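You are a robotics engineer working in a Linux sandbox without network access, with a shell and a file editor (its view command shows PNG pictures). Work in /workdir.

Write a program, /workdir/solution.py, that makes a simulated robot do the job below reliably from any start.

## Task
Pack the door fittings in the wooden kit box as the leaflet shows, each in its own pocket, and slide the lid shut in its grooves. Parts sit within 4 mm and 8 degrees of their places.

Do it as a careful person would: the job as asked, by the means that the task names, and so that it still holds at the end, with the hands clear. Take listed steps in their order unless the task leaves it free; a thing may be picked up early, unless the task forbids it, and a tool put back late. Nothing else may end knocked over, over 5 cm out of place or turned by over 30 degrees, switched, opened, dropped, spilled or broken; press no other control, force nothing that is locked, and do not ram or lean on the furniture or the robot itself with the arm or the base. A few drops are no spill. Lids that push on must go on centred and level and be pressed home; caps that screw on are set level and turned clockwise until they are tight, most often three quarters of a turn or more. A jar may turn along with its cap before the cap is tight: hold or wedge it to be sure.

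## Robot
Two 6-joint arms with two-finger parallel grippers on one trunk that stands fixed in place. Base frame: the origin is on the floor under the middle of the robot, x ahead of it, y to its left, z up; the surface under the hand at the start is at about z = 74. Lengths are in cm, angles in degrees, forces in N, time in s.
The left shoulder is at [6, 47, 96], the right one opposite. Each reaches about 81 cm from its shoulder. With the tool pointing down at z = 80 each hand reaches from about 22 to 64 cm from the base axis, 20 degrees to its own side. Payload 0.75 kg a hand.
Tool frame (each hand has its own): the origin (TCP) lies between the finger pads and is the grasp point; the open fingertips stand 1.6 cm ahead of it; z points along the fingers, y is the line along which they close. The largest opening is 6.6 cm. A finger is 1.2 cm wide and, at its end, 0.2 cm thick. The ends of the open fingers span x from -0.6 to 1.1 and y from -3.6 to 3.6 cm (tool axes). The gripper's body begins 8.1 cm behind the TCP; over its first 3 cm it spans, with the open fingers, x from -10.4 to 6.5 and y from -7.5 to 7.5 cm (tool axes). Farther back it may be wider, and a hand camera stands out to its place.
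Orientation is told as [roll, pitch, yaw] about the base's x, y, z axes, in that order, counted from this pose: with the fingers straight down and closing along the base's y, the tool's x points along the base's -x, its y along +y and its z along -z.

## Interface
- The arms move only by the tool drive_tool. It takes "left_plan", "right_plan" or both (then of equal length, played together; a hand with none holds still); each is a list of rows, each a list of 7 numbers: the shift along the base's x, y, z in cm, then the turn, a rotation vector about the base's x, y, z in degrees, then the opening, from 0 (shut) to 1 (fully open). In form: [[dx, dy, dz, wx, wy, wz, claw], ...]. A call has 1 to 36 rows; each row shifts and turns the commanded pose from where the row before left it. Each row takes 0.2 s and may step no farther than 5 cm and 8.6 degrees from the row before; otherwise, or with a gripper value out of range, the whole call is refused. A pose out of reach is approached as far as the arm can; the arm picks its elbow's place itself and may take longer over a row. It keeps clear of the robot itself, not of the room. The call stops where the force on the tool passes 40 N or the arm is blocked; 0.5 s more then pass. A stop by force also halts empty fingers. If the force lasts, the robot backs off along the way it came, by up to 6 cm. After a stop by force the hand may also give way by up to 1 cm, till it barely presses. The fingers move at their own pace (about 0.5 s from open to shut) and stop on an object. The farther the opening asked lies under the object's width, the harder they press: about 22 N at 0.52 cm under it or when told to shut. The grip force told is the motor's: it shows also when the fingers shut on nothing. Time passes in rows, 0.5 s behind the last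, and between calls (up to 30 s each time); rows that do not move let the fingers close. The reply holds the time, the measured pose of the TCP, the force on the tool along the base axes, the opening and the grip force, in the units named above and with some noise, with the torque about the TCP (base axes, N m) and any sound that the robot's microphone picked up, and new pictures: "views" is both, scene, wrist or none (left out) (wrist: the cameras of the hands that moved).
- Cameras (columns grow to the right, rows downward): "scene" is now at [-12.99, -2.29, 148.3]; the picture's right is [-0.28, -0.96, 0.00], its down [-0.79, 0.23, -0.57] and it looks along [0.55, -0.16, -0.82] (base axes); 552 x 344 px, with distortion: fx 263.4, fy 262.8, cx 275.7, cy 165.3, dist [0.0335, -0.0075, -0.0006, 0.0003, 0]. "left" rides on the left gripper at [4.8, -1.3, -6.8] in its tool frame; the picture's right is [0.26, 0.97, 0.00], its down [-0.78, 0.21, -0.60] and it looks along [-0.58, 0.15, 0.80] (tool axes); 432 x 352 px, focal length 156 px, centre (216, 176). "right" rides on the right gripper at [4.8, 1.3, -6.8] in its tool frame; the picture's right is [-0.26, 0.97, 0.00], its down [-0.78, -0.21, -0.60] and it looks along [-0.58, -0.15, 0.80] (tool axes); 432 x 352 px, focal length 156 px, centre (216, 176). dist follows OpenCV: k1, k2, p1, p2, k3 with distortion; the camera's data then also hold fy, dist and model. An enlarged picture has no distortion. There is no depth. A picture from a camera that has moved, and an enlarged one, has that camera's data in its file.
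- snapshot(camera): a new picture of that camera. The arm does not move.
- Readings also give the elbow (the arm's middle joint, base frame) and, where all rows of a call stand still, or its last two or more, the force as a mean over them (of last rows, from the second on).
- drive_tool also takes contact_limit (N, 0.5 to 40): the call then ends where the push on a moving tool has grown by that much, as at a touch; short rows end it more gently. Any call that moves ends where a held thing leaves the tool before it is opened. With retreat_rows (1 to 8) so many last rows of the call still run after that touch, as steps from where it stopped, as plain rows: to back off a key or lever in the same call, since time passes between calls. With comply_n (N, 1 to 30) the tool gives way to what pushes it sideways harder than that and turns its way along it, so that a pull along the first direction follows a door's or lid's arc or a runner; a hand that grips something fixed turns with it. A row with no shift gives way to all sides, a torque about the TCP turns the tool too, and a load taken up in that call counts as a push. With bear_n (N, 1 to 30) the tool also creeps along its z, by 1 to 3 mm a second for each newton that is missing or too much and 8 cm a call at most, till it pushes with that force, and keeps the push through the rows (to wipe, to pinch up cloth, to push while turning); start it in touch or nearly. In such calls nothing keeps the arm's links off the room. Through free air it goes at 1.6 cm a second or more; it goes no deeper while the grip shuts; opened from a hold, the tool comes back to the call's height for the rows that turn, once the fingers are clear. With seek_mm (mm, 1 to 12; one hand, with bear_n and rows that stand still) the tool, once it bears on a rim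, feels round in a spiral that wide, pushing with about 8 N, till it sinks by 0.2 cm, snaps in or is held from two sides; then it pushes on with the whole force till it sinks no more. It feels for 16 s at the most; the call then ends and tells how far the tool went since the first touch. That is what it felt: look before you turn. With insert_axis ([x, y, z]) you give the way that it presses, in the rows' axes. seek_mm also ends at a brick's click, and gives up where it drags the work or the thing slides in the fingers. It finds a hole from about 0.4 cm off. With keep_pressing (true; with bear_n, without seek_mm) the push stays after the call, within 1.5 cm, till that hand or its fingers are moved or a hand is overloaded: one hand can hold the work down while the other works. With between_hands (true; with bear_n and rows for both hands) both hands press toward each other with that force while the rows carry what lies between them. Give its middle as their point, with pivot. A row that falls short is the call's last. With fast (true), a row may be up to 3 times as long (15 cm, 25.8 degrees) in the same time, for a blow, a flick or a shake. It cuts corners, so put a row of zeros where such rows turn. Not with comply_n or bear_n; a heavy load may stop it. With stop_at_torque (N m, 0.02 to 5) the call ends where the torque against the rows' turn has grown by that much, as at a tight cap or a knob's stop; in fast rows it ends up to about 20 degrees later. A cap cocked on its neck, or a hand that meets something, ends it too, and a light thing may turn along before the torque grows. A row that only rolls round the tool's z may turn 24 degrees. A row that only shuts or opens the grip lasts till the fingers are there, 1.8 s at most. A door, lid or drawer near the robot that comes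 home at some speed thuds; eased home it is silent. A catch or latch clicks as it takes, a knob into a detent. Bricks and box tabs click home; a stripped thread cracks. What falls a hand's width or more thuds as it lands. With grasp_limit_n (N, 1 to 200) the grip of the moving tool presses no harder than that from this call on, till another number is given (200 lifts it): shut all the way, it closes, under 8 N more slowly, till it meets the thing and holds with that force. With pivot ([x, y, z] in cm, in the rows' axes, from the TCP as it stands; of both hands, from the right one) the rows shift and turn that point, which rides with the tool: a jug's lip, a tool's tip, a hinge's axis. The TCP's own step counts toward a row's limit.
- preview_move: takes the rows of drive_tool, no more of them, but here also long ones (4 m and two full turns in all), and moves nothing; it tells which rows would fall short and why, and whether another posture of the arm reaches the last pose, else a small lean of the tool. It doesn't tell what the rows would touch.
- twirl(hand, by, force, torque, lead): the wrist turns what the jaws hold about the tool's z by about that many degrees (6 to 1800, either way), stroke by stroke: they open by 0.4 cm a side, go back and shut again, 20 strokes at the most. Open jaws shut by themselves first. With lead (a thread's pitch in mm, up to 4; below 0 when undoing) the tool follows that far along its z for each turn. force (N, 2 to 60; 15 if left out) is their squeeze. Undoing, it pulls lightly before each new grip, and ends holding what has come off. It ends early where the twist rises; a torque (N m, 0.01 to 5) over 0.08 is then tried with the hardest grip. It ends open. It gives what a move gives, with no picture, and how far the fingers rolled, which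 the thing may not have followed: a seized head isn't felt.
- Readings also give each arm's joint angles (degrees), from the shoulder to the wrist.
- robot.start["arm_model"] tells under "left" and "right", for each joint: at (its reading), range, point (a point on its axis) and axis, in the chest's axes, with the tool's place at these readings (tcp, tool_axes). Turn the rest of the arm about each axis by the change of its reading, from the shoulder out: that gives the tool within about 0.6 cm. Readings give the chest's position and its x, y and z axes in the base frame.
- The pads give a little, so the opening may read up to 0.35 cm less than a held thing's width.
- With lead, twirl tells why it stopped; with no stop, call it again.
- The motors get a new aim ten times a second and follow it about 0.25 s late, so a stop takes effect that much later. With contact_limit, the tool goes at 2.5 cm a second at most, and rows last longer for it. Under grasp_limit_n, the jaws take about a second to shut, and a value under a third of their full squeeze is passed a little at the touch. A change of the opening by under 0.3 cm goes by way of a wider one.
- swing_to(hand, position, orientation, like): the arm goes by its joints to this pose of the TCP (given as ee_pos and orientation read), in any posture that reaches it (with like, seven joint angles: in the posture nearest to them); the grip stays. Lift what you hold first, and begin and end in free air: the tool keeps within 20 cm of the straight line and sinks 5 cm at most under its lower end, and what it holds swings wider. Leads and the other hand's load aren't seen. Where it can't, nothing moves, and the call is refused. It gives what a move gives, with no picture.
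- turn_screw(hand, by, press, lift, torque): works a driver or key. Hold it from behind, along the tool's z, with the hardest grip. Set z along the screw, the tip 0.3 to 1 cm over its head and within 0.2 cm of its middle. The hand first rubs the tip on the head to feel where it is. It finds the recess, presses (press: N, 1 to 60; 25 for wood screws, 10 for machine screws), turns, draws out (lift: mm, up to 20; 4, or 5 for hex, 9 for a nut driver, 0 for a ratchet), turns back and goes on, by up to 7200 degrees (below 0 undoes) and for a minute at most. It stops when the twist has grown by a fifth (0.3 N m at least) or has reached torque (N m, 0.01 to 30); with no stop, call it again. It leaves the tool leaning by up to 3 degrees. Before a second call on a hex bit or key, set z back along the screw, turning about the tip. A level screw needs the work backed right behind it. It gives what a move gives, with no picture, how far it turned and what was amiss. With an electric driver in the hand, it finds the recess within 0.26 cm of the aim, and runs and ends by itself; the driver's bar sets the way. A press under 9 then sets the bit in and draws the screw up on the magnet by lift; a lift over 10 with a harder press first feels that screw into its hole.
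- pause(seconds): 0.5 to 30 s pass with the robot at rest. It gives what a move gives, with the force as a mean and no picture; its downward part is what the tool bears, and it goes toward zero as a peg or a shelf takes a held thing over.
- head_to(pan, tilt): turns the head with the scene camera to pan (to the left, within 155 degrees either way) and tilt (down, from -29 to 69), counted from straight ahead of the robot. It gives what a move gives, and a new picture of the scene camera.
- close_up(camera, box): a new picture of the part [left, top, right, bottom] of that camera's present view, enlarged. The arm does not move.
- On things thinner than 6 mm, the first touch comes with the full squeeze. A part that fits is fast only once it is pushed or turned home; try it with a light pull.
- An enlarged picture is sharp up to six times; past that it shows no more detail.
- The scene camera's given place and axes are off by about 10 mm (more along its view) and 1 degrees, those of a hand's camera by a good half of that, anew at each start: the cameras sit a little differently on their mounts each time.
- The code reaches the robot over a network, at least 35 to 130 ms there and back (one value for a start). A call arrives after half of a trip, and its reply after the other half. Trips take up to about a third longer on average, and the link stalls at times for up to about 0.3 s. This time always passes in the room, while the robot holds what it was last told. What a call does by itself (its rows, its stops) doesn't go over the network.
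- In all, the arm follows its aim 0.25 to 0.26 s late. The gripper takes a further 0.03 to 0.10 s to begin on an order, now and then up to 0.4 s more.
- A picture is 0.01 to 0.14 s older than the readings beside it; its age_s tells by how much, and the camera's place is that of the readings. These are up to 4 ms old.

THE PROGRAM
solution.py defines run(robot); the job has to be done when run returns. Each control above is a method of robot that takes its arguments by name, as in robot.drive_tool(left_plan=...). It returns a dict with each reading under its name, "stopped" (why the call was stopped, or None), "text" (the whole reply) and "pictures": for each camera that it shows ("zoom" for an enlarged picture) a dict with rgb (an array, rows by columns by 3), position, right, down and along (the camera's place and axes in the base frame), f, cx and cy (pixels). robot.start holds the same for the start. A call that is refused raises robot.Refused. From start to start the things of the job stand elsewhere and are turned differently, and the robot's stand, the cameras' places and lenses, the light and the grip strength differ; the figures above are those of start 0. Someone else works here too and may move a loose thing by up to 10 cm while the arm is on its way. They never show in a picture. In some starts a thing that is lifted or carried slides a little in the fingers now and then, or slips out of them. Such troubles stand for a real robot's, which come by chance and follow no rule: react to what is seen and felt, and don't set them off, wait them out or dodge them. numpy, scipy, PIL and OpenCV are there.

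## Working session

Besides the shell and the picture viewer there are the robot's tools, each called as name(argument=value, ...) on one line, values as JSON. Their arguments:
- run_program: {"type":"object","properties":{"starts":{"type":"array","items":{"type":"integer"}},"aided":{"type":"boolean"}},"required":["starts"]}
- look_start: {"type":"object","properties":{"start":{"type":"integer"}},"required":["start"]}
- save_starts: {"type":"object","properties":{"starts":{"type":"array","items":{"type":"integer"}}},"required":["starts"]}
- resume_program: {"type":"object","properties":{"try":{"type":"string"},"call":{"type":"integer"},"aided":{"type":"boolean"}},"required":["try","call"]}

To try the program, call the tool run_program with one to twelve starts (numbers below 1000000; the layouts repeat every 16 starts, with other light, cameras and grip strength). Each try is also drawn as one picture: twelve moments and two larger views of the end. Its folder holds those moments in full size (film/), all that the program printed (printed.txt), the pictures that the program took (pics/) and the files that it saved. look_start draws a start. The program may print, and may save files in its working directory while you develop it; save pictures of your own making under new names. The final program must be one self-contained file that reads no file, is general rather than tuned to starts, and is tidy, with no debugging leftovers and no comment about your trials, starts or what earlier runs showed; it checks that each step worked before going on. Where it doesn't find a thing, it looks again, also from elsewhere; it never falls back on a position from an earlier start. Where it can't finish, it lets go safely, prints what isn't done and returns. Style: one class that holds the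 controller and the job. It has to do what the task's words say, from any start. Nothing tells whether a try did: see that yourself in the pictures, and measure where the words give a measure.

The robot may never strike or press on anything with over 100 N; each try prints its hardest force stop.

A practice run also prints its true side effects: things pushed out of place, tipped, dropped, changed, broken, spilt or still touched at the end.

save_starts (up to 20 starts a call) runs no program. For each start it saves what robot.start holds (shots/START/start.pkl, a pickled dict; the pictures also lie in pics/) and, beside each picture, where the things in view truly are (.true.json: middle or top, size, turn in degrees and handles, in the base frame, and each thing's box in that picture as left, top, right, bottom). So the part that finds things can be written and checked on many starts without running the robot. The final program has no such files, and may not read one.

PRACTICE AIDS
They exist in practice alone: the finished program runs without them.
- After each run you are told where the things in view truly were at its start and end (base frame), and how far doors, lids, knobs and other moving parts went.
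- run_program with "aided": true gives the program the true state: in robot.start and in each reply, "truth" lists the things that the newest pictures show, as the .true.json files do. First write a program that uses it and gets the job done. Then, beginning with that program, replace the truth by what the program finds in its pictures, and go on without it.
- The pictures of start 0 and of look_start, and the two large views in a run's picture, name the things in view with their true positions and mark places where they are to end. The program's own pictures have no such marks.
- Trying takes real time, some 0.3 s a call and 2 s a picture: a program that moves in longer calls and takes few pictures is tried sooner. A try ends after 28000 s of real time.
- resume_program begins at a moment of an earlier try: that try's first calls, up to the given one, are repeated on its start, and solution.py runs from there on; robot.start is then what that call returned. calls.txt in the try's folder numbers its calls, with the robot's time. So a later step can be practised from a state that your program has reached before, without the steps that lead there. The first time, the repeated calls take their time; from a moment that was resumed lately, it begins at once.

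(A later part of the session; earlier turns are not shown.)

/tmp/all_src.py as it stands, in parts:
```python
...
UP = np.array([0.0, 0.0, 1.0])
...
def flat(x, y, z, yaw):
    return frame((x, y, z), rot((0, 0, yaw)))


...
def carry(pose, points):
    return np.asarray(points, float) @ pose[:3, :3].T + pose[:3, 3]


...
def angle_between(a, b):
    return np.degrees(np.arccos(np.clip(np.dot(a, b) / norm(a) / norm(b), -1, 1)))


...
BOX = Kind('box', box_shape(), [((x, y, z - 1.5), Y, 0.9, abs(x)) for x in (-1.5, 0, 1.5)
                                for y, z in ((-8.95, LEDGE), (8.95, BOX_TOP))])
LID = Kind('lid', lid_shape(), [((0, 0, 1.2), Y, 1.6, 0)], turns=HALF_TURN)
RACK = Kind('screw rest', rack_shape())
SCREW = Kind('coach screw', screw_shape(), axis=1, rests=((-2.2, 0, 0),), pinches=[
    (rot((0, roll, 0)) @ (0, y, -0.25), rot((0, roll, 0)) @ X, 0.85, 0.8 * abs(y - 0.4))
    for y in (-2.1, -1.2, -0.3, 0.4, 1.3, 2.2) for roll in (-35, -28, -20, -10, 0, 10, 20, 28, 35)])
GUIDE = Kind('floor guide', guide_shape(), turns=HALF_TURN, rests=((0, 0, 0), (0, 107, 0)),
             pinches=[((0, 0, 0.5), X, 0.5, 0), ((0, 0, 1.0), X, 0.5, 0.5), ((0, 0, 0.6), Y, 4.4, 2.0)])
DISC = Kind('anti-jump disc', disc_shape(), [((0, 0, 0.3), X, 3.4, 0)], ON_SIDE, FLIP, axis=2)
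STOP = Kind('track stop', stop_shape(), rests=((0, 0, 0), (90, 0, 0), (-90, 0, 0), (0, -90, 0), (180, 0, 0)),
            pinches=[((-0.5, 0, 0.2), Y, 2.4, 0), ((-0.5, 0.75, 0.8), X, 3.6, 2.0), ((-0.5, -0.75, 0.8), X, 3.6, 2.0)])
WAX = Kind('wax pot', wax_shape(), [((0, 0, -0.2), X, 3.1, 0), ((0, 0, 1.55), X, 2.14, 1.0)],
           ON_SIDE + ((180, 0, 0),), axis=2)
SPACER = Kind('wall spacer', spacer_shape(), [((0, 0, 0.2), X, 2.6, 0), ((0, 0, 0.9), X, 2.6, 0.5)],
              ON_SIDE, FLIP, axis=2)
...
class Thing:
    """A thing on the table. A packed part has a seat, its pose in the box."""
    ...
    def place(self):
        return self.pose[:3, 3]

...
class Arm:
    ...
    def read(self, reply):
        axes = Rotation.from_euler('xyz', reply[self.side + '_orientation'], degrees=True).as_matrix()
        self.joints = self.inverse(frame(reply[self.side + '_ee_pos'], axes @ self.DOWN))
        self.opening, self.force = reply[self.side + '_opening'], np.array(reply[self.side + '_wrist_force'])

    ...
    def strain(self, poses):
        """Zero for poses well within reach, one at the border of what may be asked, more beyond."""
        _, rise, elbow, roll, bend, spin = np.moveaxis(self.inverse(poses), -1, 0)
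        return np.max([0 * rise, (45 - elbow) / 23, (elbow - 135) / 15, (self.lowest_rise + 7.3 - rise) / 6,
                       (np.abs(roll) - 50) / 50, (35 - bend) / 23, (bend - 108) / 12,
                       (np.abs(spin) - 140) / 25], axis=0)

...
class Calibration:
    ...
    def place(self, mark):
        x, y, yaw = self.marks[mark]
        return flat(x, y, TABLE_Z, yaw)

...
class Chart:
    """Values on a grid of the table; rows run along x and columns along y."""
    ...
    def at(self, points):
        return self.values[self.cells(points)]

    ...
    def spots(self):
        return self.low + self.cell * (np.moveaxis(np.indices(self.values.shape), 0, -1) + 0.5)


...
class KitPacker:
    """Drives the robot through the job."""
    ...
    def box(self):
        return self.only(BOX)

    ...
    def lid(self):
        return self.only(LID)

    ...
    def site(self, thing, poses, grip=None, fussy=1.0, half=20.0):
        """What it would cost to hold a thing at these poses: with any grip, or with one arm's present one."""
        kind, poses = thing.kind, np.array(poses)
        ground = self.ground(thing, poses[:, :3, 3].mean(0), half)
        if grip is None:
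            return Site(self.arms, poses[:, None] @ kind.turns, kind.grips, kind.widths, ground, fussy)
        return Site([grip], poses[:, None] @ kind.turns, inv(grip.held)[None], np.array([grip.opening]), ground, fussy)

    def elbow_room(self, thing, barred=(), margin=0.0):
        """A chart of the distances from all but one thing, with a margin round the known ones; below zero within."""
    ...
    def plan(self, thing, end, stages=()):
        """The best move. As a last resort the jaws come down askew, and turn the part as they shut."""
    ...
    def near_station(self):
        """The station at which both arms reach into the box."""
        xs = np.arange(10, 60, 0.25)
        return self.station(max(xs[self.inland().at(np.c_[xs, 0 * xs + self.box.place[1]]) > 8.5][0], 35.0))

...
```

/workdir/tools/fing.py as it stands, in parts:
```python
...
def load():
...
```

```bash
cd /workdir && cat src/d_vision.py; ls runs | tail -30; ls runs/020_start0 runs/020_start0/film
```

```text
# ---------------------------------------------------------------- pictures

def told_pose(picture):
    left, _, right = np.linalg.svd(np.array([picture[k] for k in ('right', 'down', 'along')], float).T)
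    return frame(picture['position'], left @ right)


class View:
    """A picture and its camera, whose pose has the picture's right, down and along as axes."""

    def __init__(self, picture, pose=None):
        self.picture, self.pose = picture, told_pose(picture) if pose is None else pose
        self.focal = np.array([picture['f'], picture.get('fy', picture['f'])], float)
        self.centre = np.array([picture['cx'], picture['cy']], float)
        self.dist = picture.get('dist')
        self.rgb = np.asarray(picture['rgb'], np.float32)
        self.size = np.array(self.rgb.shape[1::-1])
        red, _, blue = self.rgb.transpose(2, 0, 1)
        light = self.rgb.mean(2)
        grey = (light > np.percentile(light, 40)) & (np.abs(red - blue) < 0.3 * light)
        balance = np.median(red[grey] / blue[grey]) if grey.sum() > 500 else 1.08
        self.channels = np.dstack([light, red - balance * blue]).astype(np.float32)

    def around(self, points, margin=25):
        """The part of the view that shows some points."""
        pixels, part = self.project(points), copy.copy(self)
        low = np.clip(pixels.min(0) - margin, 0, self.size - 8).astype(int)
        high = np.clip(pixels.max(0) + margin, low + 8, self.size).astype(int)
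        part.rgb, part.channels = (image[low[1]:high[1], low[0]:high[0]] for image in (self.rgb, self.channels))
        part.centre, part.size = self.centre - low, high - low
        return part

    def project(self, points):
        local = carry(inv(self.pose), points)
        xy = local[..., :2] / np.maximum(local[..., 2:], 0.05)
        if self.dist is not None:
            square = np.minimum((xy ** 2).sum(-1, keepdims=True), 4)
            xy = xy * (1 + self.dist[0] * square + self.dist[1] * square ** 2)
        return xy * self.focal + self.centre

    def rays(self, pixels):
        xy = seen = (np.asarray(pixels, float) - self.centre) / self.focal
        for _ in range(0 if self.dist is None else 4):
            square = (xy ** 2).sum(-1, keepdims=True)
            xy = seen / (1 + self.dist[0] * square + self.dist[1] * square ** 2)
        return unit(np.concatenate([xy, np.ones_like(xy[..., :1])], -1) @ self.pose[:3, :3].T)

    def on_plane(self, pixels, z):
        rays = self.rays(pixels)
        return self.pose[:3, 3] + rays * ((z - self.pose[2, 3]) / np.minimum(rays[..., 2:], -0.01))

    def inside(self, pixels, margin=0.0):
        return ((pixels > margin) & (pixels < self.size - margin)).all(-1)

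    def sample(self, pixels, image=None):
        image = self.channels if image is None else image
        places = (np.asarray(pixels) - 0.5).astype(np.float32)
        return cv2.remap(image, places[..., 0], places[..., 1], cv2.INTER_LINEAR, borderMode=cv2.BORDER_REPLICATE)

    def slopes(self, blur):
        """Changes of both channels to the right and downward, against the brightness nearby."""
        soft = cv2.GaussianBlur(self.channels, (0, 0), blur)
        size = 2 * int(1.5 * blur + 1) + 1
        scale = (cv2.dilate(soft[..., 0], np.ones((size, size))) + 6)[..., None] / (2.5 * blur + 1)
        return np.dstack([np.gradient(soft, axis=1) / scale, np.gradient(soft, axis=0) / scale])


class Outline:
    """The edge points of a shape that should show in a view, and the contrast across each."""

    def __init__(self, view, shape, pose, others, most=900):
        self.view, self.shiny = view, shape.shiny
        origin = view.pose[:3, 3]
        points, ways = carry(pose, shape.points), shape.ways @ pose[:3, :3].T
        pixels = view.project(points)
        along = view.project(points + 0.01 * ways) - pixels
        ahead = (points - origin) @ view.pose[:3, 2]
        keep = np.flatnonzero(view.inside(pixels, 3) & (ahead > 1.5)
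                              & (norm(along) * ahead > 0.003 * view.focal[0]))
        pixels, across = pixels[keep], unit(along[keep]) @ np.array([[0, 1], [-1, 0]])
        probe = np.maximum(1.4, 0.06 * view.focal[0] / ahead[keep, None]) * across
        rays = view.rays(np.vstack([pixels + k * probe for k in (-1, 1, 0, -0.35, 0.35)]))
        depth, look = cast([(shape, pose)] + list(others), origin, rays)
        before, after, _, just_before, just_after = look.reshape(5, -1, 2)
        scale = np.maximum(before[:, :1], after[:, :1]) + 0.08
        contrast, sharp = (after - before) / scale, (just_after - just_before) / scale
        shown = depth.reshape(5, -1)[2] > norm(points[keep] - origin) - 0.12
        with np.errstate(invalid='ignore'):
            plain = (norm(contrast) > 0.24) & (norm(after - before) > 0.2)
            good = np.flatnonzero(shown & plain & (norm(sharp - contrast) < 0.5 * norm(contrast)))
        if len(good) > most:
            good = good[np.linspace(0, len(good) - 1, most).astype(int)]
        self.index = keep[good]
        self.points, self.across, self.contrast = shape.points[self.index], across[good], contrast[good]

    def motion(self, pose):
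        """The pixels of the points, and how they move with each of the six parts of a nudge."""
        pixels = self.view.project(carry(pose, self.points))
        moved = [self.view.project(carry(nudged(pose, 0.01 * step), self.points)) for step in np.eye(6)]
        return pixels, (np.stack(moved, -1) - pixels[..., None]) / 0.01

    def agreement(self, change):
        """How well changes of the two channels, one row for each point, match the contrast expected."""
        if self.shiny:
            return np.abs(change[..., 0]) / 0.25
        way = unit(self.contrast)[:, None]
        along = (change * way).sum(-1)
        aside = np.abs(change[..., 0] * way[..., 1] - change[..., 1] * way[..., 0])
        return (along - 0.4 * aside) / np.minimum(norm(self.contrast), 0.6)[:, None]

    def scores(self, pose, steps, slopes):
        """How well each of many nudges of the pose lays the points on edges of the picture."""
        pixels, motion = self.motion(pose)
        seen = self.view.sample(pixels[:, None] + (motion @ steps.T).transpose(0, 2, 1), slopes)
        change = seen[..., :2] * self.across[:, None, :1] + seen[..., 2:] * self.across[:, None, 1:]
        return np.clip(self.agreement(change), -0.2, 0.7).sum(0)

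    def search(self, pixels, reach):
        """For each point, the way across to the best edge within reach pixels, and its strength."""
        offsets = np.arange(-2 * np.ceil(reach) - 3, 2 * np.ceil(reach) + 4) / 2
        line = pixels[:, None] + offsets[:, None] * self.across[:, None]
        side = 0.8 * self.across[:, None, ::-1] * [1, -1]
        profile = (self.view.sample(line) + self.view.sample(line + side) + self.view.sample(line - side)) / 3
        change = (profile[:, 4:] - profile[:, :-4]) / (profile[..., 0].max(1) + 6)[:, None, None]
        match = self.agreement(change)
        if self.shiny:
            match -= 1.5 * np.median(match)
        before, middle, after = match[:, :-2], match[:, 1:-1], match[:, 2:]
        offsets = offsets[3:-3]
        merit = np.sqrt(np.clip(middle, 0, 1)) * np.exp(-0.6 * (offsets / reach) ** 2)
        merit[(middle < before) | (middle < after)] = 0
        each, best = np.arange(len(pixels)), merit.argmax(1)
        before, middle, after = before[each, best], middle[each, best], after[each, best]
        fine = np.clip(0.25 * (after - before) / np.maximum(2 * middle - before - after, 1e-6), -0.25, 0.25)
        return offsets[best] + fine, np.where(merit[each, best] > 0, np.clip(middle, 0, 1), 0)


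class Fit:
    """The pose of a shape that best lays its edges on those in the views.

    spread holds the standard deviations of the guess, as a nudge, or a matrix whose columns are
    independent nudges. Afterwards share is the part of the expected edge points that were found,
    and information the inverse covariance that the pictures alone give.
    """

    def __init__(self, views, shape, guess, spread, others=(), start=None, sweep=True):
        self.views, self.shape, self.others, self.guess = views, shape, others, guess
        self.spread = np.diag(spread) if np.ndim(spread) == 1 else spread
        self.pose = guess if start is None else start
        self.share, self.found, self.information = 0.0, 0, np.zeros((6, 6))
        if sweep:
            self.sweep()
        self.refine()

    def outlines(self, most):
        outlines = [Outline(view, self.shape, self.pose, self.others, most) for view in self.views]
        return [outline for outline in outlines if len(outline.points) > 3]

    def sweep(self):
        """Draws poses about the guess, in rounds that narrow, and keeps the best."""
        random = np.random.default_rng(0)
        centres, width = np.zeros((1, 6)), 1.2
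        outlines = self.outlines(220)
        if not outlines:
            return
        motions = [outline.motion(self.pose)[1] @ self.spread for outline in outlines]
        travel = [np.sqrt((motion ** 2).sum((1, 2)).mean()) for motion in motions]
        stiffness = sum(np.einsum('nij,nik->jk', m, m) / len(m) / t ** 2 for m, t in zip(motions, travel))
        strengths, ways = np.linalg.eigh(stiffness / len(motions))
        for _ in range(7):
            sizes = np.minimum(width / np.sqrt(np.maximum(strengths / strengths[-1], 1e-6)), 1.1)
            draws = centres[np.arange(1200) % len(centres)] + (random.normal(size=(1200, 6)) * sizes) @ ways.T
            draws[:len(centres)] = centres
            blurs = [np.clip(0.25 * width * t, 1.0, 6.0) for t in travel]
            merit = sum(o.scores(self.pose, draws @ self.spread.T, o.view.slopes(blur))
                        for o, blur in zip(outlines, blurs))
            merit -= 0.002 * sum(len(o.points) for o in outlines) * (draws ** 2).sum(1)
            centres = draws[np.argsort(-merit)[:10]]
            if width * max(travel) < 2.5:
                break
            width *= 0.45
        self.pose = nudged(self.pose, self.spread @ centres[0])

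    def refine(self):
        prior = np.linalg.inv(self.spread @ self.spread.T + 1e-10 * np.eye(6))
        for round_, reach in enumerate((6, 4, 4, 3, 3, 2, 2)):
            if round_ % 3 == 0:
                outlines = self.outlines(900)
            if not outlines:
                self.share, self.found = 0.0, 0
                return
            rows, offsets, strengths = [], [], []
            for outline in outlines:
                pixels, motion = outline.motion(self.pose)
                offset, strength = outline.search(pixels, reach)
                rows.append(np.einsum('ni,nij->nj', outline.across, motion))
                offsets.append(offset)
                strengths.append(strength)
            rows, offsets, strengths = np.vstack(rows), np.concatenate(offsets), np.concatenate(strengths)
            trust = np.clip((strengths - 0.12) / 0.3, 0, 1)
            step = np.zeros(6)
            for _ in range(4):
                miss = offsets - rows @ step
                weights = trust / (1 + (miss / (0.3 * reach)) ** 2) ** 2
                self.information = (rows.T * weights) @ rows
                step = np.linalg.solve(self.information + prior,
                                       (rows.T * weights) @ offsets + prior @ gap(self.guess, self.pose))
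            self.pose = nudged(self.pose, step)
        found = (np.abs(miss) < 1.2) & (strengths > 0.2)
        self.found, self.share = int(found.sum()), found.mean()

    def redness(self, piece):
        """Above zero if the views are red where a piece of the shape should show, and below zero if they are not."""
        points, total = carry(self.pose, 0.6 * piece.corners + 0.4 * piece.middle), 0.0
        for view in self.views:
            origin, pixels = view.pose[:3, 3], view.project(points)
            _, look = cast([(self.shape, self.pose)] + list(self.others), origin, unit(points - origin))
            red, green, blue = view.sample(pixels[None], view.rgb)[0].T
            shown = view.inside(pixels) & (look[:, 1] > look[:, 0])
            total += np.mean(shown * ((red + blue - 2 * green) / (red + green + blue + 10) - 0.1))
        return total
003_start4
003_start5
003_start6
003_start7
004_start0
005_start0
006_start0
007_start0
007_start3
008_start3
009_start3
010_start3
011_start4
011_start7
012_start11
012_start5
013_start0
013_start1
013_start12
013_start2
013_start6
013_start9
014_start0
014_start6
015_start0
016_start0
017_start0
018_start0
019_start6
020_start0
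runs/020_start0:
calls.txt
dbg
film
film.png
out.txt
pics
printed.txt
solution.py

runs/020_start0/film:
00_163s.png
01_182s.png
02_214s.png
03_243s.png
04_270s.png
05_332s.png
06_372s.png
07_440s.png
08_493s.png
09_548s.png
10_643s.png
11_696s.png
```

View /workdir/start0/pics/000_scene.png

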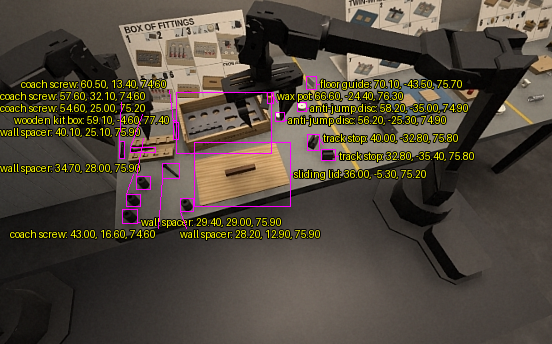

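View /workdir/runs/020_start0/film.png

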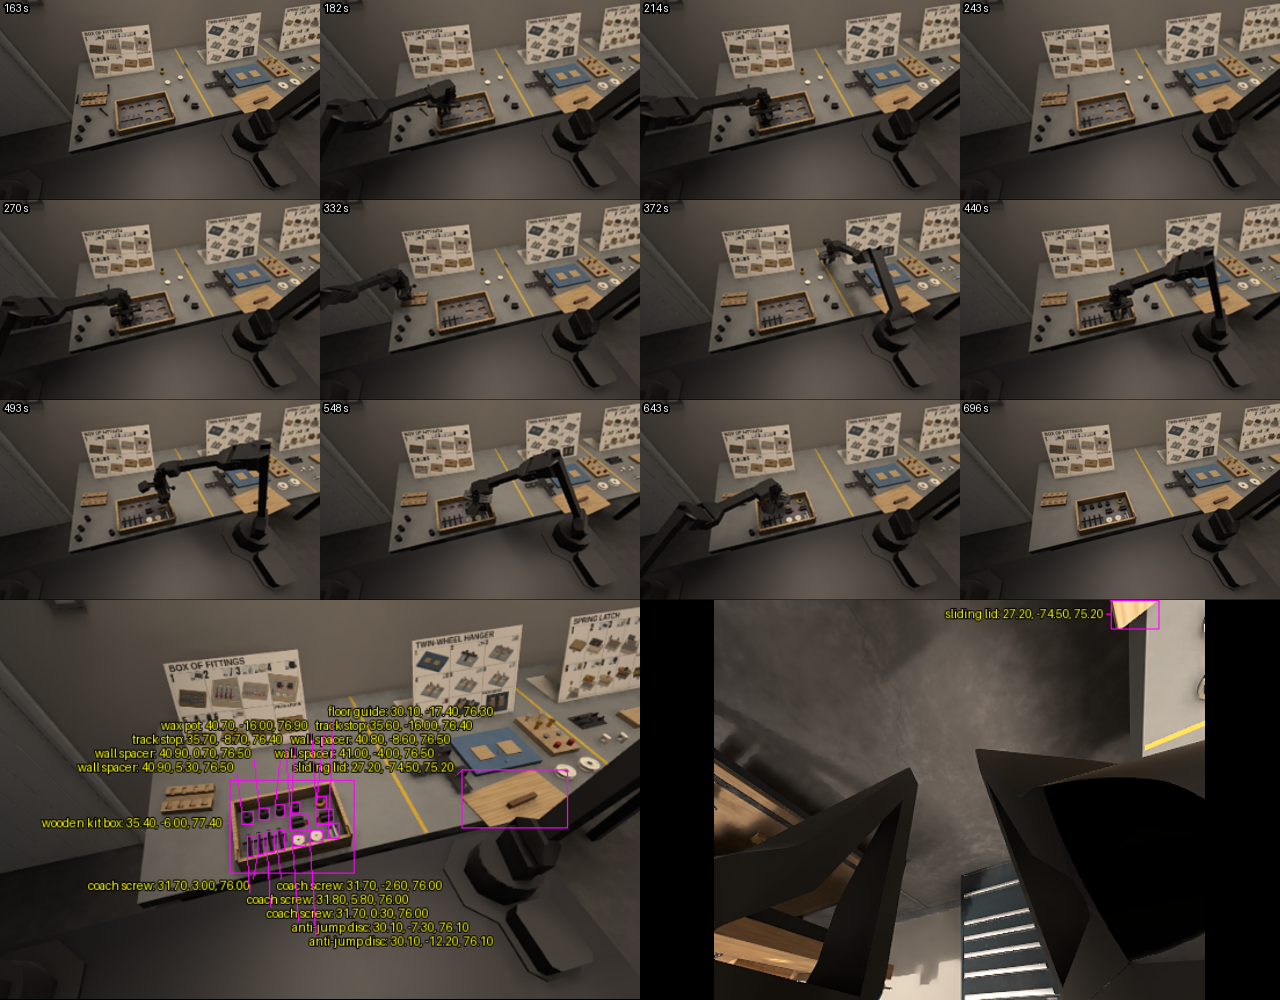

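```bash
cd /workdir && python3 - <<'E'
import json,glob
for n in range(16):
    f=glob.glob(f'shots/{n}/pics/*scene*.true.json')
    T=json.load(open(f[0]))
    T=T if isinstance(T,list) else T.get('things',T)
    o=''
    for t in T:
        if 'box' in t['name'] or 'lid' in t['name']:
            o+=f" {t['name'][-3:]} {t['centre'][:2]} {t['yaw']:.0f}"
    print(n,o)
print(T[0])
E
```

```text
0  box [59.1, -4.6] -87 lid [36.0, -5.3] -91
1  box [61.1, -4.4] 88 lid [36.2, -4.5] -89
2  box [64.5, -10.9] -96 lid [40.7, -15.9] -91
3  box [55.8, 0.7] -93 lid [34.6, -1.1] -88
4  box [58.9, -8.4] -89 lid [37.5, -2.8] -85
5  box [60.8, -4.8] -89 lid [36.1, -5.8] -90
6  box [54.5, -0.3] -93 lid [32.6, -4.1] -95
7  box [58.0, 6.4] -87 lid [35.6, 1.2] -89
8  box [59.0, -6.5] -85 lid [37.2, -4.0] -91
9  box [58.2, 7.2] -92 lid [36.7, 5.4] -90
10  box [59.6, 6.9] -96 lid [36.5, 7.3] -90
11  box [61.3, 8.1] -93 lid [38.0, 5.5] -98
12  box [59.5, -11.7] -83 lid [36.9, -10.7] -91
13  box [54.8, 6.8] -95 lid [32.5, 5.1] -87
14  box [58.8, -9.5] -84 lid [37.3, -6.2] -90
15  box [59.7, -4.5] -94 lid [37.7, -6.3] -90
{'name': 'wooden kit box', 'centre': [59.7, -4.5, 77.4], 'size': [30.0, 18.8, 6.9], 'yaw': -94.0, 'tilt': 0, 'foot_top_z': [74.0, 80.9], 'box': [281, 150, 354, 202]}
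```

```bash
cd /workdir && cat tools/plantest.py tools/findtest.py tools/ed.py tools/ck.py; cat tools/dev.py | head -60; ls runs/*/dbg/over*.png | head -50
```

```text
exec(open('/workdir/tools/dev.py').read())
class R: pass
def setup(n):
    R.start=pickle.load(open(f'shots/{n}/start.pkl','rb')); k=KitPacker(R); T={}
    for f in glob.glob(f'shots/{n}/pics/*.true.json'):
        for t in json.load(open(f))['things']: T[(t['name'],tuple(t['centre']))]=t
    for t in T.values():
        kind=[x for x in(BOX,LID,SCREW,GUIDE,DISC,STOP,WAX,SPACER) if x.name in t['name']][0]
        P=flat(*t['centre'][:2],74,t['yaw'])@kind.rests[0]
        if kind is SCREW and t['centre'][2]>74.8: P=flat(*t['centre'],t['yaw'])
        k.things.append(Thing(kind,P))
    k.box,k.lid=[[t for t in k.things if t.kind is x][0] for x in(BOX,LID)]
    racks=[(53.98,21.81,-98.4),(53.27,22.52,-89.7),(58.31,17.5,-90),(48.65,33.4,-89),(53.38,22.52,-90.2),(49.56,21.88,-76.3),(48.09,32.9,-90),(53.16,32.56,-89.6)]
    if n<8: k.things.append(Thing(RACK,flat(*racks[n][:2],74,racks[n][2])))
    k.clutter=Chart((0,-130),(100,70),.25,74); k.bare=Chart((10,-130),(90,70),.25,0); s=k.bare.spots(); b=k.box.place
    k.bare.values[(s[...,0]>k.lid.place[0]-11)&(s[...,0]<b[0]+12)&(s[...,1]<b[1]+38)&(s[...,1]>b[1]-42)]=1
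    s=k.clutter.spots(); k.clutter.values[(s[...,0]>b[0]+14)&(np.abs(s[...,1]-b[1])<20)]=100
    return k
def desc(m):
    if not np.isfinite(m.cost): return 'NONE'
    a,b=m.start@m.grip,m.goal@m.grip; t=lambda T:int(angle_between(T[:3,2],-UP))
    return f'{m.arm.side[0]}{m.cost:.0f}/{t(a)}'+('' if m.final else f'>({m.goal[0,3]:.0f},{m.goal[1,3]:.0f})')
if __name__=='__main__':
  for n in map(int,sys.argv[1:]):
    k=setup(n); t0=time.time(); k.things.remove(k.lid); goal,bl,sw=k.station(); m=k.plan(k.box,k.site(k.box,[goal],half=32))
    out=[f'{n} box {k.box.place[:2]}->{goal[:2,3]} {[t.kind.name[-5:] for t in bl]} {desc(m)} |']; k.box.pose=goal
    for t in bl: t.pose=shifted(t.pose,(22,0,0))
    for kind,seat in SEATS:
        o=[]
        for _ in range(4):
            end=k.site(Thing(kind,seat),[k.box.pose@seat],fussy=2.0); loose=[t for t in k.things if t.kind is kind and t.seat is None]
            t=min(loose,key=lambda t:k.plan(t,end).cost); m=k.plan(t,end)
            if m.cost>1.5*Move.REGRIP: m=k.plan(t,end,k.stages(t))
            o.append(desc(m))
            if not np.isfinite(m.cost) or m.final: break
            t.pose=m.goal
        t.seat,t.pose=seat,k.box.pose@seat; out.append(kind.name.split()[-1][:3]+':'+','.join(o))
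    print(*out,f'{time.time()-t0:.0f}s',flush=True)
exec(open('/workdir/tools/tv.py').read().split("if __name__")[0])
KINDS=[BOX,LID,RACK,SCREW,GUIDE,DISC,STOP,WAX,SPACER]
kind_of=lambda t:[x for x in KINDS if x.name in t['name']][0]
ims=[]
for d in sys.argv[1:]:
    f=sorted(glob.glob(f'/workdir/runs/*_start{d}/dbg/over7.png'))[-1][:-4]
    v=over(f); t0=time.time()
    if os.path.exists(f[:-5]+'truth.pkl'): truth=pickle.load(open(f[:-5]+'truth.pkl','rb'))
    else: truth=[l[3]['truth'] for l in pickle.load(open(f[:-5]+'log.pkl','rb')) if l[1]=='head_to'][0]
    W=TopView(v,(15,-100),(90,55),.25); big=W.find(LID)+W.find(BOX)
    print(d,'big',[(b.kind.name,b.more) for b in big],round(time.time()-t0,1))
    tb=[t for t in truth if kind_of(t) is BOX][0]; Q=flat(*tb['centre'][:2],74,tb['yaw'])
    b=big[1].pose; fit=Fit([v],BOX.shape,b,spread_about(v.pose,b,(1,1,1.5,1,1,1)))
    tl=[t for t in truth if kind_of(t) is LID][0]
    v=View(v.picture,Q@inv(fit.pose)@v.pose)
    W=TopView(v,(15,-100),(90,55),.25); big=W.find(LID)+W.find(BOX)+W.find(RACK)
    tab=Chart((15,-100),(90,55),.25,0); tab.values[:]=W.table
    T=TopView(v,(18,-68),(84,52),.15,tab)
    for b in big: T.explain(b.kind.shape,b.pose,b.kind is RACK)
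    things=list(big)
    for k,n in ((WAX,1),(DISC,2),(STOP,2),(SPACER,4),(SCREW,4),(GUIDE,1)):
        g=T.find(k,n); things+=g
        if len(g)<n: print('  MISSING',k.name,T.debug)
    print('  time',round(time.time()-t0,1),'boxfit',round(fit.share,2))
    for th in things:
        c=[t for t in truth if kind_of(t) is th.kind]
        if c:
            t=min(c,key=lambda t:norm(np.array(t['centre'])-th.place)); e=th.place-t['centre']; ye=0 if th.kind.axis==2 else wrap(yaw_of(th.pose)-t['yaw'],360/len(th.kind.turns))
            if th.kind is SCREW: ye=wrap(heading(th.pose[:3,1])-90-t['yaw'])
            if norm(e[:2])>.6 or abs(ye)>8 or th.more[0]@[1,.6]<1.0 or (th.kind.radius<5 and abs(e[2])>.2) or '-v' in os.environ.get('V',''): print('   ',th.kind.name,th.place,e,int(ye),th.more)
        else: print('   ',th.kind.name,th.place,int(yaw_of(th.pose)),th.more)
    im=PAL[T.values]; im[T.bare]=(90,170,90); im[T.unknown]=im[T.unknown]//2+60
    im2=draw(v,[(t.kind.shape,t.pose,[]) for t in things],1); px=v.project(block(22,80,-54,50,74,78)); a=np.maximum(px.min(0),0).astype(int); b=px.max(0).astype(int)
    ims+=[im2[a[1]:b[1],a[0]:b[0]],show(im)]
mont(ims,2)
def sub(f,a,b,n=1):
    f='/workdir/'+f; s=open(f).read(); assert s.count(a)>=1,(f,a); open(f,'w').write(s.replace(a,b) if n==0 else s.replace(a,b,n))
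def between(f,a,b,new):
    f='/workdir/'+f; s=open(f).read(); i=s.index(a); j=s.index(b,i) if b else len(s); open(f,'w').write(s[:i]+new+s[j:])
__name__='x'
exec(open('/workdir/tools/fitv.py').read())
import io
class UP_(pickle.Unpickler):
    def persistent_load(s,p): return KINDS[p[1]] if p[0]=='k' else globals()[p[1]]
def loadck(f):
    d,e=UP_(open(f,'rb')).load(); k=KitPacker.__new__(KitPacker); k.__dict__.update(d); return k
def topimg(f,x0=12,x1=85,y0=-105,y1=50,c=.125,z=74):
    p,pose=pickle.load(open(f[:-4]+'.pkl','rb')); p['rgb']=cv2.imread(f)[:,:,::-1]; v=View(p,pose)
    X_,Y_=np.meshgrid(np.arange(x1,x0,-c),np.arange(y1,y0,-c),indexing='ij'); P=np.dstack([X_,Y_,0*X_+z])
    return (255*(v.sample(v.project(P),v.rgb)[:,:,::-1]/255)**.7).astype(np.uint8),P
if __name__=='x' and len(sys.argv)>1:
    k=loadck('runs/014_start6/dbg/ck30.pkl'); O=sorted(glob.glob('runs/014_start6/dbg/over*.png'),key=lambda f:int(f.split('over')[1][:-4]))
    a,P=topimg(O[1]); b,_=topimg(O[2]); m=k.clutter.at(P)>75; a=a.copy()
    cv2.drawContours(a,cv2.findContours(m.astype(np.uint8),cv2.RETR_LIST,cv2.CHAIN_APPROX_NONE)[0],-1,(0,0,255),1)
    cv2.drawContours(a,cv2.findContours((k.table.at(P)>0).astype(np.uint8),cv2.RETR_LIST,cv2.CHAIN_APPROX_NONE)[0],-1,(0,255,0),1)
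    mont([a,b],1)
import sys, glob, json, pickle, os, time
sys.path.insert(0,'/workdir')
open('/tmp/all_src.py','w').write(_s:=''.join(open(_f).read() for _f in sorted(glob.glob('/workdir/src/[a-z]_*.py'))))
exec(compile(_s,'/tmp/all_src.py','exec'),globals())
np.set_printoptions(suppress=True,precision=2,linewidth=170)
def loadpic(f):
    c=json.load(open(f[:-4]+'.json')); c['rgb']=cv2.imread(f)[:,:,::-1]; return c
def draw(view,items,sc=2,gain=1.0,im=None):
    if im is None:
        im=cv2.resize((255*(view.rgb[:,:,::-1]/255)**(1/gain)).astype(np.uint8),None,fx=sc,fy=sc,interpolation=cv2.INTER_CUBIC)
    for shape,pose,others in items:
        o=Outline(view,shape,pose,others,3000)
        if len(o.points)==0: continue
        px=view.project(carry(pose,o.points)); off,st=o.search(px,2)
        for p,a,b in zip(px,off,st):
            cv2.circle(im,(int((p[0]*sc-.5)*16),int((p[1]*sc-.5)*16)),10,(0,255,0) if abs(a)<1.2 and b>.2 else (0,0,255),-1,cv2.LINE_AA,4)
    return im
def mont(ims,cols,out='/tmp/a.png'):
    H=max(i.shape[0] for i in ims); W=max(i.shape[1] for i in ims); o=[]
    for i in ims:
        c=np.zeros((H,W,3),np.uint8); c[:i.shape[0],:i.shape[1]]=i; o.append(c)
    while len(o)%cols: o.append(np.zeros_like(o[0]))
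    cv2.imwrite(out,np.vstack([np.hstack(o[r:r+cols]) for r in range(0,len(o),cols)]))
R0=np.diag([-1.,1,-1])
def tcp(r,h): return frame(r[h+'_ee_pos'],Rotation.from_euler('xyz',r[h+'_orientation'],degrees=True).as_matrix()@R0)
runs/011_start4/dbg/over45.png
runs/011_start4/dbg/over7.png
runs/011_start7/dbg/over47.png
runs/011_start7/dbg/over7.png
runs/012_start11/dbg/over47.png
runs/012_start11/dbg/over7.png
runs/012_start5/dbg/over45.png
runs/012_start5/dbg/over7.png
runs/013_start0/dbg/over7.png
runs/013_start1/dbg/over7.png
runs/013_start12/dbg/over7.png
runs/013_start2/dbg/over7.png
runs/013_start6/dbg/over7.png
runs/013_start9/dbg/over7.png
runs/014_start0/dbg/over188.png
runs/014_start0/dbg/over223.png
runs/014_start0/dbg/over258.png
runs/014_start0/dbg/over30.png
runs/014_start0/dbg/over340.png
runs/014_start0/dbg/over351.png
runs/014_start0/dbg/over449.png
runs/014_start0/dbg/over461.png
runs/014_start0/dbg/over473.png
runs/014_start0/dbg/over485.png
runs/014_start0/dbg/over51.png
runs/014_start0/dbg/over7.png
runs/014_start0/dbg/over92.png
runs/014_start6/dbg/over185.png
runs/014_start6/dbg/over199.png
runs/014_start6/dbg/over213.png
runs/014_start6/dbg/over248.png
runs/014_start6/dbg/over30.png
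runs/014_start6/dbg/over387.png
runs/014_start6/dbg/over425.png
runs/014_start6/dbg/over494.png
runs/014_start6/dbg/over53.png
runs/014_start6/dbg/over7.png
```

```bash
cd /workdir && cat src/g_finding.py
```

```text
# ---------------------------------------------------------------- finding things from above

GREY, DARK, WHITE, WOOD, YELLOW, RED, BLUE = range(7)
MAIN_COLOURS = {BOX: WOOD, LID: WOOD, RACK: WOOD, WAX: YELLOW, DISC: WHITE,
                STOP: DARK, SPACER: DARK, SCREW: DARK, GUIDE: GREY}


def colour_of(red, green, blue):
    """Sorts shares of the table's red, green and blue into a few colours."""
    light, tint = (red + green + blue) / 3, np.log((red + 0.04) / (np.maximum(blue, 0) + 0.04))
    return np.select([(red > 1.7 * green + 0.03) & (tint > 0.5), tint > 0.8, tint > 0.27, light < 0.48,
                      tint < -0.2, light > 1.25], [RED, YELLOW, WOOD, DARK, BLUE, WHITE], GREY)


def blurred(values, weights, size):
    """The weighted mean of values round each cell."""
    step = max(1, int(size / 2))
    small = [cv2.GaussianBlur(cv2.resize(np.float32(part), None, fx=1 / step, fy=1 / step,
                                         interpolation=cv2.INTER_AREA), (0, 0), size / step)
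             for part in (values * weights[..., None], weights)]
    mean = (small[0] + 1e-7 * values[weights > 0].mean(0)) / (small[1][..., None] + 1e-7)
    return cv2.resize(np.float32(mean), weights.shape[::-1], interpolation=cv2.INTER_LINEAR)


def grown(mask, cells):
    cells = int(round(cells))
    disk = cv2.getStructuringElement(cv2.MORPH_ELLIPSE, (2 * abs(cells) + 1,) * 2)
    return (cv2.dilate if cells > 0 else cv2.erode)(mask.astype(np.uint8), disk) > 0


def patches(mask, least):
    """The connected parts of a mask that have at least a number of cells."""
    labels = ndimage.label(mask)[0]
    return mask & (np.bincount(labels.ravel()) >= least)[labels]


def hull_of(mask):
    hull = cv2.convexHull(np.argwhere(mask)[:, ::-1].astype(np.int32))
    return cv2.fillConvexPoly(np.zeros(mask.shape, np.uint8), hull, 1) > 0


class TopView(Chart):
    """A picture laid on the table's plane. Its values are colours, judged against the table nearby.

    Unknown cells tell nothing about further things: they lie off the table or show a known thing.
    """
    DOUBT = 0.35

    def __init__(self, view, low, high, cell, table=None):
        super().__init__(low, high, cell, 0)
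        self.view, self.origin, self.scene = view, view.pose[:3, 3], []
        self.points = np.dstack([self.spots(), np.full(self.values.shape, TABLE_Z)])
        pixels = view.project(self.points)
        self.shown = view.inside(pixels, 1)
        self.rgb = view.sample(pixels, cv2.GaussianBlur(view.rgb, (0, 0), 0.5)) + 1
        self.table = None if table is None else table.at(self.points) > 0
        self.find_table()
        self.cards = self.find_cards()
        self.covered = np.zeros_like(self.table)
        self.unknown = ~grown(self.table & self.shown, -0.2 / cell) | self.cards

    def find_table(self):
        """Spreads out from the commonest grey, following the light, to find the bare table."""
        x, y, _ = np.moveaxis(self.points, -1, 0)
        middle, given = (np.abs(x - 48) < 18) & (np.abs(y + 5) < 38) & self.shown, self.table is not None
        shade = np.median(self.rgb[middle & (np.ptp(self.rgb, axis=2) < 0.3 * self.rgb.mean(2))], axis=0)
        for _ in range(8):
            red, green, blue = np.moveaxis(self.rgb / shade, -1, 0)
            self.values, self.light = colour_of(red, green, blue), np.log((red + green + blue) / 3)
            plain = (np.abs(np.log(red / blue)) < 0.11) & (np.abs(self.light) < 0.17) & self.shown
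            yellow = (self.values == YELLOW) & (self.light > -0.25)
            self.line = grown(yellow & grown(yellow.sum(0, keepdims=True) * self.cell > 9, 2), 0.5 / self.cell)
            core = grown(plain | self.line, -1)
            labels = ndimage.label(core)[0]
            self.bare = grown(labels == np.argmax(np.bincount(labels[middle], minlength=2)[1:]) + 1, 1)
            self.table = self.table if given else self.squared(self.bare)
            self.plain = grown(patches(core & self.table, 8 / self.cell ** 2), 1)
            shade = blurred(self.rgb, self.plain & ~self.line, 3.5 / self.cell)

    def squared(self, mask):
        """All behind the front edge of a mask and right of its left edge, the two being square to each other."""
        corners = self.low + self.cell * (cv2.convexHull(np.argwhere(mask).astype(np.int32))[:, 0] + 0.5)
        turns = np.array([rot((0, 0, yaw))[:2, :2] for yaw in np.arange(-10, 10.1, 0.2)])
        turn = turns[((corners - (30, -10)) @ turns)[..., 0].min(1).argmax()]
        spots, corners = self.spots() @ turn, corners @ turn
        return (spots[..., 0] >= corners[:, 0].min()) & (spots[..., 1] <= corners[:, 1].max())

    def find_cards(self):
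        """Where leaflets show: they are large and white."""
        white = grown((self.values == WHITE) & self.table, 0.3 / self.cell)
        labels, count = ndimage.label(patches(white, 55 / self.cell ** 2))
        return np.any([labels < 0] + [hull_of(labels == label + 1) for label in range(count)], axis=0)

    def likeness(self, shape, pose, margin):
        """The window of cells round a thing, where it would show in them, and in which colours."""
        corners = carry(pose, shape.corners) - self.origin
        shadow = self.origin + corners * (TABLE_Z - self.origin[2]) / np.minimum(corners[:, 2:], -1)
        rows, columns = self.cells(np.array([shadow.min(0) - margin, shadow.max(0) + margin]))
        window = np.s_[rows[0]:rows[1] + 1, columns[0]:columns[1] + 1]
        rays = unit(self.points[window] - self.origin)
        depth, look = cast([(shape, pose)], self.origin, rays.reshape(-1, 3))
        light, warmth = np.nan_to_num(look).T.reshape(2, *rays.shape[:2])
        colours = colour_of(light + warmth / 2, light, light - warmth / 2)
        return window, np.isfinite(depth).reshape(light.shape), colours

    def explain(self, shape, pose, open_topped=False, margin=1.0):
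        """Takes note of a known thing. Others may still show on top of an open one."""
        window, shown, colours = self.likeness(shape, pose, margin)
        explained = grown(shown, 0.35 / self.cell)
        self.covered[window] |= explained
        if open_topped:
            alike = [grown(shown & (colours == colour), 0.35 / self.cell) & (self.values[window] == colour)
                     for colour in np.unique(colours[shown])]
            explained &= np.any(alike + [~grown(shown, -0.2 / self.cell)], axis=0)
        self.unknown[window] |= explained
        self.scene.append((shape, pose))

    def evidence(self, kind):
        """For each colour that a thing may have, how far each cell speaks for it."""
        def signs(sure, akin):
            return np.float32(np.select([self.unknown, sure, akin], [self.DOUBT, 1.0, 0.1], -0.6))

        seen = self.values
        pale = np.isin(seen, (GREY, WHITE, BLUE))
        if kind.shape.shiny:
            odd = signs(pale & (np.abs(self.light) > 0.1) & ~self.line, pale | self.line)
            return {GREY: odd, WHITE: odd}
        warm, dark = np.isin(seen, (WOOD, YELLOW, RED)), seen == DARK
        size = (1.4 if kind is SCREW else 3.0) / self.cell
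        broad = grown(grown(grown((self.light < -0.5) & ~warm & ~self.covered, 1), -size), size + 1)
        return {GREY: signs(pale & ~self.bare, pale), WHITE: signs(seen == WHITE, pale & (self.light > 0.1)),
                DARK: signs(dark & ~broad, (self.light < -0.4) & (seen != WOOD) & ~broad),
                WOOD: signs(seen == WOOD, warm | dark),
                YELLOW: signs(seen == RED if kind is STOP else warm & ~self.bare, warm | dark)}

    def match(self, kind, pose, layers, reach):
        """Slides a thing's likeness about a pose. Returns how well it matches at best, and where."""
        window, shown, colours = self.likeness(kind.shape, pose, 0.8)
        if shown.sum() < 10:
            return -1.0, pose
        pad = int(reach / self.cell)
        cells = np.ix_(*(np.clip(np.arange(part.start - pad, part.stop + pad), 0, size - 1)
                         for part, size in zip(window, self.values.shape)))

        def slid(layer, mask):
            return cv2.matchTemplate(np.float32(layer), np.float32(mask), cv2.TM_CCORR)

        ring = grown(shown, 0.7 / self.cell) & ~grown(shown, 0.3 / self.cell)
        scores = -0.7 * slid(layers[MAIN_COLOURS[kind]][cells] == 1, ring / max(ring.sum(), 1))
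        for colour in layers.keys() & set(colours[shown]):
            scores += slid(layers[colour][cells], (shown & (colours == colour)) / shown.sum())
        best = np.unravel_index(scores.argmax(), scores.shape)
        return scores[best], shifted(pose, (*(self.cell * (np.array(best) - pad)), 0))

    def seeds(self, kind, layers):
        """The middles of the patches that have a small thing's main colour. A large one is sought all over."""
        if not kind.small:
            return [(x, y, TABLE_Z) for x, y in ((50, -25), (50, 20), (35, -72))[:3 if kind is LID else 2]]
        size = 0.4 * kind.radius / self.cell
        soft = cv2.GaussianBlur(np.float32(layers[MAIN_COLOURS[kind]] == 1), (0, 0), size)
        peaks = (soft == ndimage.maximum_filter(soft, int(3 * size))) & (soft > (0.09 if kind is SCREW else 0.25))
        labels, count = ndimage.label(peaks)
        seeds = [self.points[part][0, 0] for part in ndimage.find_objects(labels, count)]
        return [seed for seed in seeds if seed[1] > self.low[1] + 10]

    def likely_poses(self, kind, seed, layers, rest):
        """The pose near a seed in which a thing matches best, and the best that faces the other way."""
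        place = self.origin + (seed - self.origin) * (1 - rest[2, 3] / (self.origin[2] - TABLE_Z))
        yaws = np.array(kind.yaws(rest, 15))
        trials = [self.match(kind, flat(*place[:2], TABLE_Z, yaw) @ rest, layers,
                             0.7 * kind.radius + 0.5 if kind.small else 25)
                  for yaw in yaws]
        scores = np.array([score for score, _ in trials])
        opposite = np.abs(wrap(yaws - yaws[scores.argmax()])) > 140
        return [max((self.match(kind, nudged(trials[best][1], (0, 0, 0, 0, 0, turn)), layers, 0.2 * kind.radius)
                     for turn in (0, -7, -3.5, 3.5, 7)), key=lambda trial: trial[0])
                for best in {scores.argmax(), (scores + 0.2 * opposite).argmax()} if scores[best] > 0.25]

    def supported(self, kind, pose):
        """A pose found on the table, slid along the line of sight till it lies in view on the known things."""
        bases = [(shape, place) for shape, place in self.scene if kind.small and shape in (BOX.shape, RACK.shape)]
        ray = (self.origin - pose[:3, 3]) / (self.origin[2] - pose[2, 3])
        for rise in (0, 0.6, 2.0):
            points = carry(shifted(pose, rise * ray), np.vstack([k * kind.shape.corners[::3] for k in (0.3, 0.7)]))
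            tops = np.max([0 * points[:, 0]] + [piece.tops(place, points[:, :2]) for shape, place in bases
                                                for piece in shape.pieces], 0)
            hidden = cast(bases, self.origin, unit(points - self.origin))[0] < norm(points - self.origin)
            if np.percentile(tops, 75) < TABLE_Z + rise + 0.2 and hidden.mean() < 0.75:
                return shifted(pose, ray * (1.5 if kind is SCREW and rise == 2.0 else rise))
        return pose

    def fitted(self, kind, pose):
        """The pose corrected by the edges in the picture, and the share of these that was found."""
        turn = 0.01 if len(kind.yaws(pose, 15)) == 1 else 5
        sizes = (0.25, 0.25, 0.01, 0.01, 0.01, turn) if kind.small else (0.6, 0.6, 0.01, 0.01, 0.01, 2)
        near = [(shape, place) for shape, place in self.scene if norm(place[:3, 3] - pose[:3, 3]) < 26]
        fit = Fit([self.view.around(carry(pose, kind.shape.corners))], kind.shape, pose,
                  spread_about(frame(pose[:3, 3]), pose, sizes), near)
        return fit.pose, fit.share

    def hides(self, thing):
        window, shown, _ = self.likeness(thing.kind.shape, thing.pose, 0.2)
        return shown.sum() < 10 or self.unknown[window][shown].mean() > (0.45 if thing.kind.small else 0.8)

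    def confirms(self, thing):
        """Whether a thing still lies where it was."""
        score, pose = self.match(thing.kind, thing.pose, self.evidence(thing.kind), 0.7)
        pose, share = self.fitted(thing.kind, pose)
        step = gap(pose, thing.pose)
        return score + 0.6 * share > 0.75 and share > 0.4 and norm(step[:2]) < 0.8 and abs(step[5]) < 8

    def find(self, kind, count=1, any_way_up=False):
        """Up to a number of things of a kind, the clearest first."""
        found, trials = [], {}
        while len(found) < count:
            layers = self.evidence(kind)
            seeds = [tuple(seed) for seed in self.seeds(kind, layers)]
            for seed in set(seeds) - trials.keys():
                fits = [(score - 0.05 * (rest is not kind.rests[0]), *self.fitted(kind, self.supported(kind, pose)))
                        for rest in kind.rests[:None if any_way_up else 1]
                        for score, pose in self.likely_poses(kind, np.array(seed), layers, rest)]
                trials[seed] = [(score + 0.6 * share, pose) for score, pose, share in fits if share > 0.35]
            merit, pose = max((trial for seed in seeds for trial in trials[seed]),
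                              key=lambda trial: trial[0], default=(0, None))
            if merit < 0.8:
                break
            found.append(Thing(kind, pose))
            self.explain(kind.shape, pose, kind is RACK)
            trials = {seed: trial for seed, trial in trials.items() if norm(seed - pose[:3, 3]) > 3 * kind.radius}
        return found

    def heights(self):
        """A guess at the heights of what has not been explained: low things, and leaflets at the back."""
        odd = self.table & ~grown(self.covered, 0.6 / self.cell)
        low = grown(grown(odd & ((self.values != GREY) & ~self.line | ~self.shown), -1), 1)
        labels = ndimage.label(grown(grown(low & self.shown | self.cards, 2.5 / self.cell), -2.5 / self.cell))[0]
        tall = np.any([self.cards] + [hull_of(labels == label) for label in set(labels[-1]) - {0}], axis=0)
        tall &= self.points[..., 0] > 62
        return np.select([tall & odd | tall & (self.points[..., 0] > 76), low], [25, 4], 0) + TABLE_Z
```

```bash
cd /workdir && cat > tools/lidtest.py <<'E'
exec(open('/workdir/tools/dev.py').read())
class R: pass
def setup(n):
    R.start=pickle.load(open(f'shots/{n}/start.pkl','rb')); k=KitPacker(R); T={}
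    for f in glob.glob(f'shots/{n}/pics/*.true.json'):
        for t in json.load(open(f))['things']: T[(t['name'],tuple(t['centre']))]=t
    for t in T.values():
        kind=[x for x in(BOX,LID,SCREW,GUIDE,DISC,STOP,WAX,SPACER) if x.name in t['name']][0]
        P=flat(*t['centre'][:2],74,t['yaw'])@kind.rests[0]
        if kind is SCREW and t['centre'][2]>74.8: P=flat(*t['centre'],t['yaw'])
        k.things.append(Thing(kind,P))
    racks=[(53.98,21.81,-98.4),(53.27,22.52,-89.7),(58.31,17.5,-90),(48.65,33.4,-89),(53.38,22.52,-90.2),(49.56,21.88,-76.3),(48.09,32.9,-90),(53.16,32.56,-89.6)]
    if n<8: k.things.append(Thing(RACK,flat(*racks[n][:2],74,racks[n][2])))
    k.clutter=Chart((8,-125),(90,58),.25,74); k.table=Chart((8,-125),(90,58),.25,0); s=k.table.spots(); b=k.box.place
    edge=min(k.lid.place[0]-10.5,b[0]-33)
    k.table.values[(s[...,0]>edge)&(s[...,1]<b[1]+40)]=1
    k.clutter.values[(s[...,0]>b[0]+14)&(np.abs(s[...,1]-b[1])<20)]=100
    for arm in k.arms:
        x,y,z=arm.shoulder; k.clutter.values[(s[...,0]<x+11)&(np.abs(s[...,1])<abs(y)+14.5)]=z-12.5
    return k,edge
tilt=lambda T:int(angle_between(T[:3,2],-UP))
if __name__=='__main__':
  for n in map(int,sys.argv[1:]):
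    k,edge=setup(n); t0=time.time(); goal,bl,sw=k.near_station()
    o=f'{n} sh {k.left.shoulder} edge {edge:.0f} box {k.box.place[:2]}->{goal[:2,3]} {[t.kind.name[-5:] for t in bl]} drag {k.site(k.box,[k.box.pose],half=32).costs.min((1,2))}'
    k.box.pose=goal
    for t in bl: k.things.remove(t)
    room=k.elbow_room(k.lid); board=np.stack(np.meshgrid(np.linspace(-14.4,14.4,21),np.linspace(-8.9,8.9,13),0),-1).reshape(-1,3)
    poses=[flat(goal[0,3]+19.5,goal[1,3]+dy,74,-90) for dy in range(-16,17)]
    gaps=np.array([room.at(carry(p,board)).min() for p in poses]); poses=[p for p,g in zip(poses,gaps) if g>.6]
    end=k.site(k.lid,poses,half=40); m=k.plan(k.lid,end)
    print(o,f'| y {poses[0][1,3]:.0f}..{poses[-1][1,3]:.0f}',end.costs.min((1,2)),m.arm.side,f'{m.cost:.1f}',m.goal[:2,3],tilt(m.goal@m.grip),f'{m.arm.strain(m.goal@m.grip):.2f}')
E
python3 tools/lidtest.py $(seq 0 15)
```

```text
0 sh [ 5.99 47.   96.02] edge 26 box [59.1 -4.6]->[35.  -5.6] [] drag [3.32 1.08] | y -8..-3 [ inf 1.93] left inf [54.5 -7.6] 50 3.73
1 sh [ 6.   47.01 95.99] edge 26 box [61.1 -4.4]->[35.  -4.4] [] drag [5.12 1.35] | y -6..-3 [ inf 2.08] left inf [54.5 -6.4] 50 3.73
2 sh [ 6.03 46.98 95.99] edge 30 box [ 64.5 -10.9]->[38.75 -2.9 ] ['pacer', 'screw'] drag [ inf 1.12] | y -15..-5 [ inf 1.77] left inf [ 58.25 -14.9 ] 50 3.62
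3 sh [ 5.99 47.   95.99] edge 23 box [55.8  0.7]->[35.   0.7] [] drag [1.08 1.13] | y -7..8 [1.92 1.95] left inf [54.5 -7.3] 50 3.73
4 sh [ 6.01 47.   96.  ] edge 26 box [58.9 -8.4]->[35.  -2.4] [] drag [5.68 0.6 ] | y -10..-2 [ inf 1.15] left inf [ 54.5 -10.4] 50 3.70
5 sh [ 6. 47. 96.] edge 26 box [60.8 -4.8]->[35.  -4.8] [] drag [4.83 1.17] | y -8..-2 [ inf 1.92] left inf [54.5 -7.8] 50 3.72
6 sh [ 6.01 47.   96.01] edge 22 box [54.5 -0.3]->[35.  -0.3] [] drag [1.08 1.01] | y -3..4 [3.22 3.44] left inf [54.5 -3.3] 50 2.19
7 sh [ 6.   47.   96.02] edge 25 box [58.   6.4]->[35.   1.4] [] drag [0.59 4.11] | y 2..9 [1.33  inf] left inf [54.5  2.4] 50 0.41
8 sh [ 6.   46.99 96.01] edge 26 box [59.  -6.5]->[35.  -1.5] [] drag [4.2  0.59] | y -12..2 [5.03 1.1 ] left inf [ 54.5 -11.5] 50 3.70
9 sh [ 5.99 46.99 95.98] edge 25 box [58.2  7.2]->[35.   4.2] [] drag [0.6  4.38] | y 5..9 [1.38  inf] left inf [54.5  5.2] 50 0.24
10 sh [ 6.01 47.01 96.02] edge 26 box [59.6  6.9]->[35.   5.9] [] drag [0.62 4.69] | y 5..13 [0.85  inf] left inf [54.5  4.9] 50 0.23
11 sh [ 6.   47.01 95.98] edge 28 box [61.3  8.1]->[36.   4.1] [] drag [0.89  inf] | y 5..9 [1.95  inf] left inf [55.5  5.1] 50 0.23
12 sh [ 6.   46.99 96.  ] edge 26 box [ 59.5 -11.7]->[35.  -8.7] [] drag [inf 0.4] | y -17..-3 [ inf 0.61] left inf [ 54.5 -16.7] 50 3.64
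13 sh [ 5.99 46.99 95.99] edge 22 box [54.8  6.8]->[35.   4.8] [] drag [0.41 2.33] | y 4..12 [1.1 inf] left inf [54.5  3.8] 50 0.22
14 sh [ 6.   46.99 96.01] edge 26 box [58.8 -9.5]->[35.  -5.5] [] drag [6.03 0.42] | y -14..2 [5.   0.62] left inf [ 54.5 -14.5] 50 3.66
15 sh [ 6.01 47.   96.01] edge 27 box [59.7 -4.5]->[35.25 -3.5 ] [] drag [4.39 1.08] | y -8..-2 [ inf 1.97] left inf [54.75 -7.5 ] 50 3.73
```

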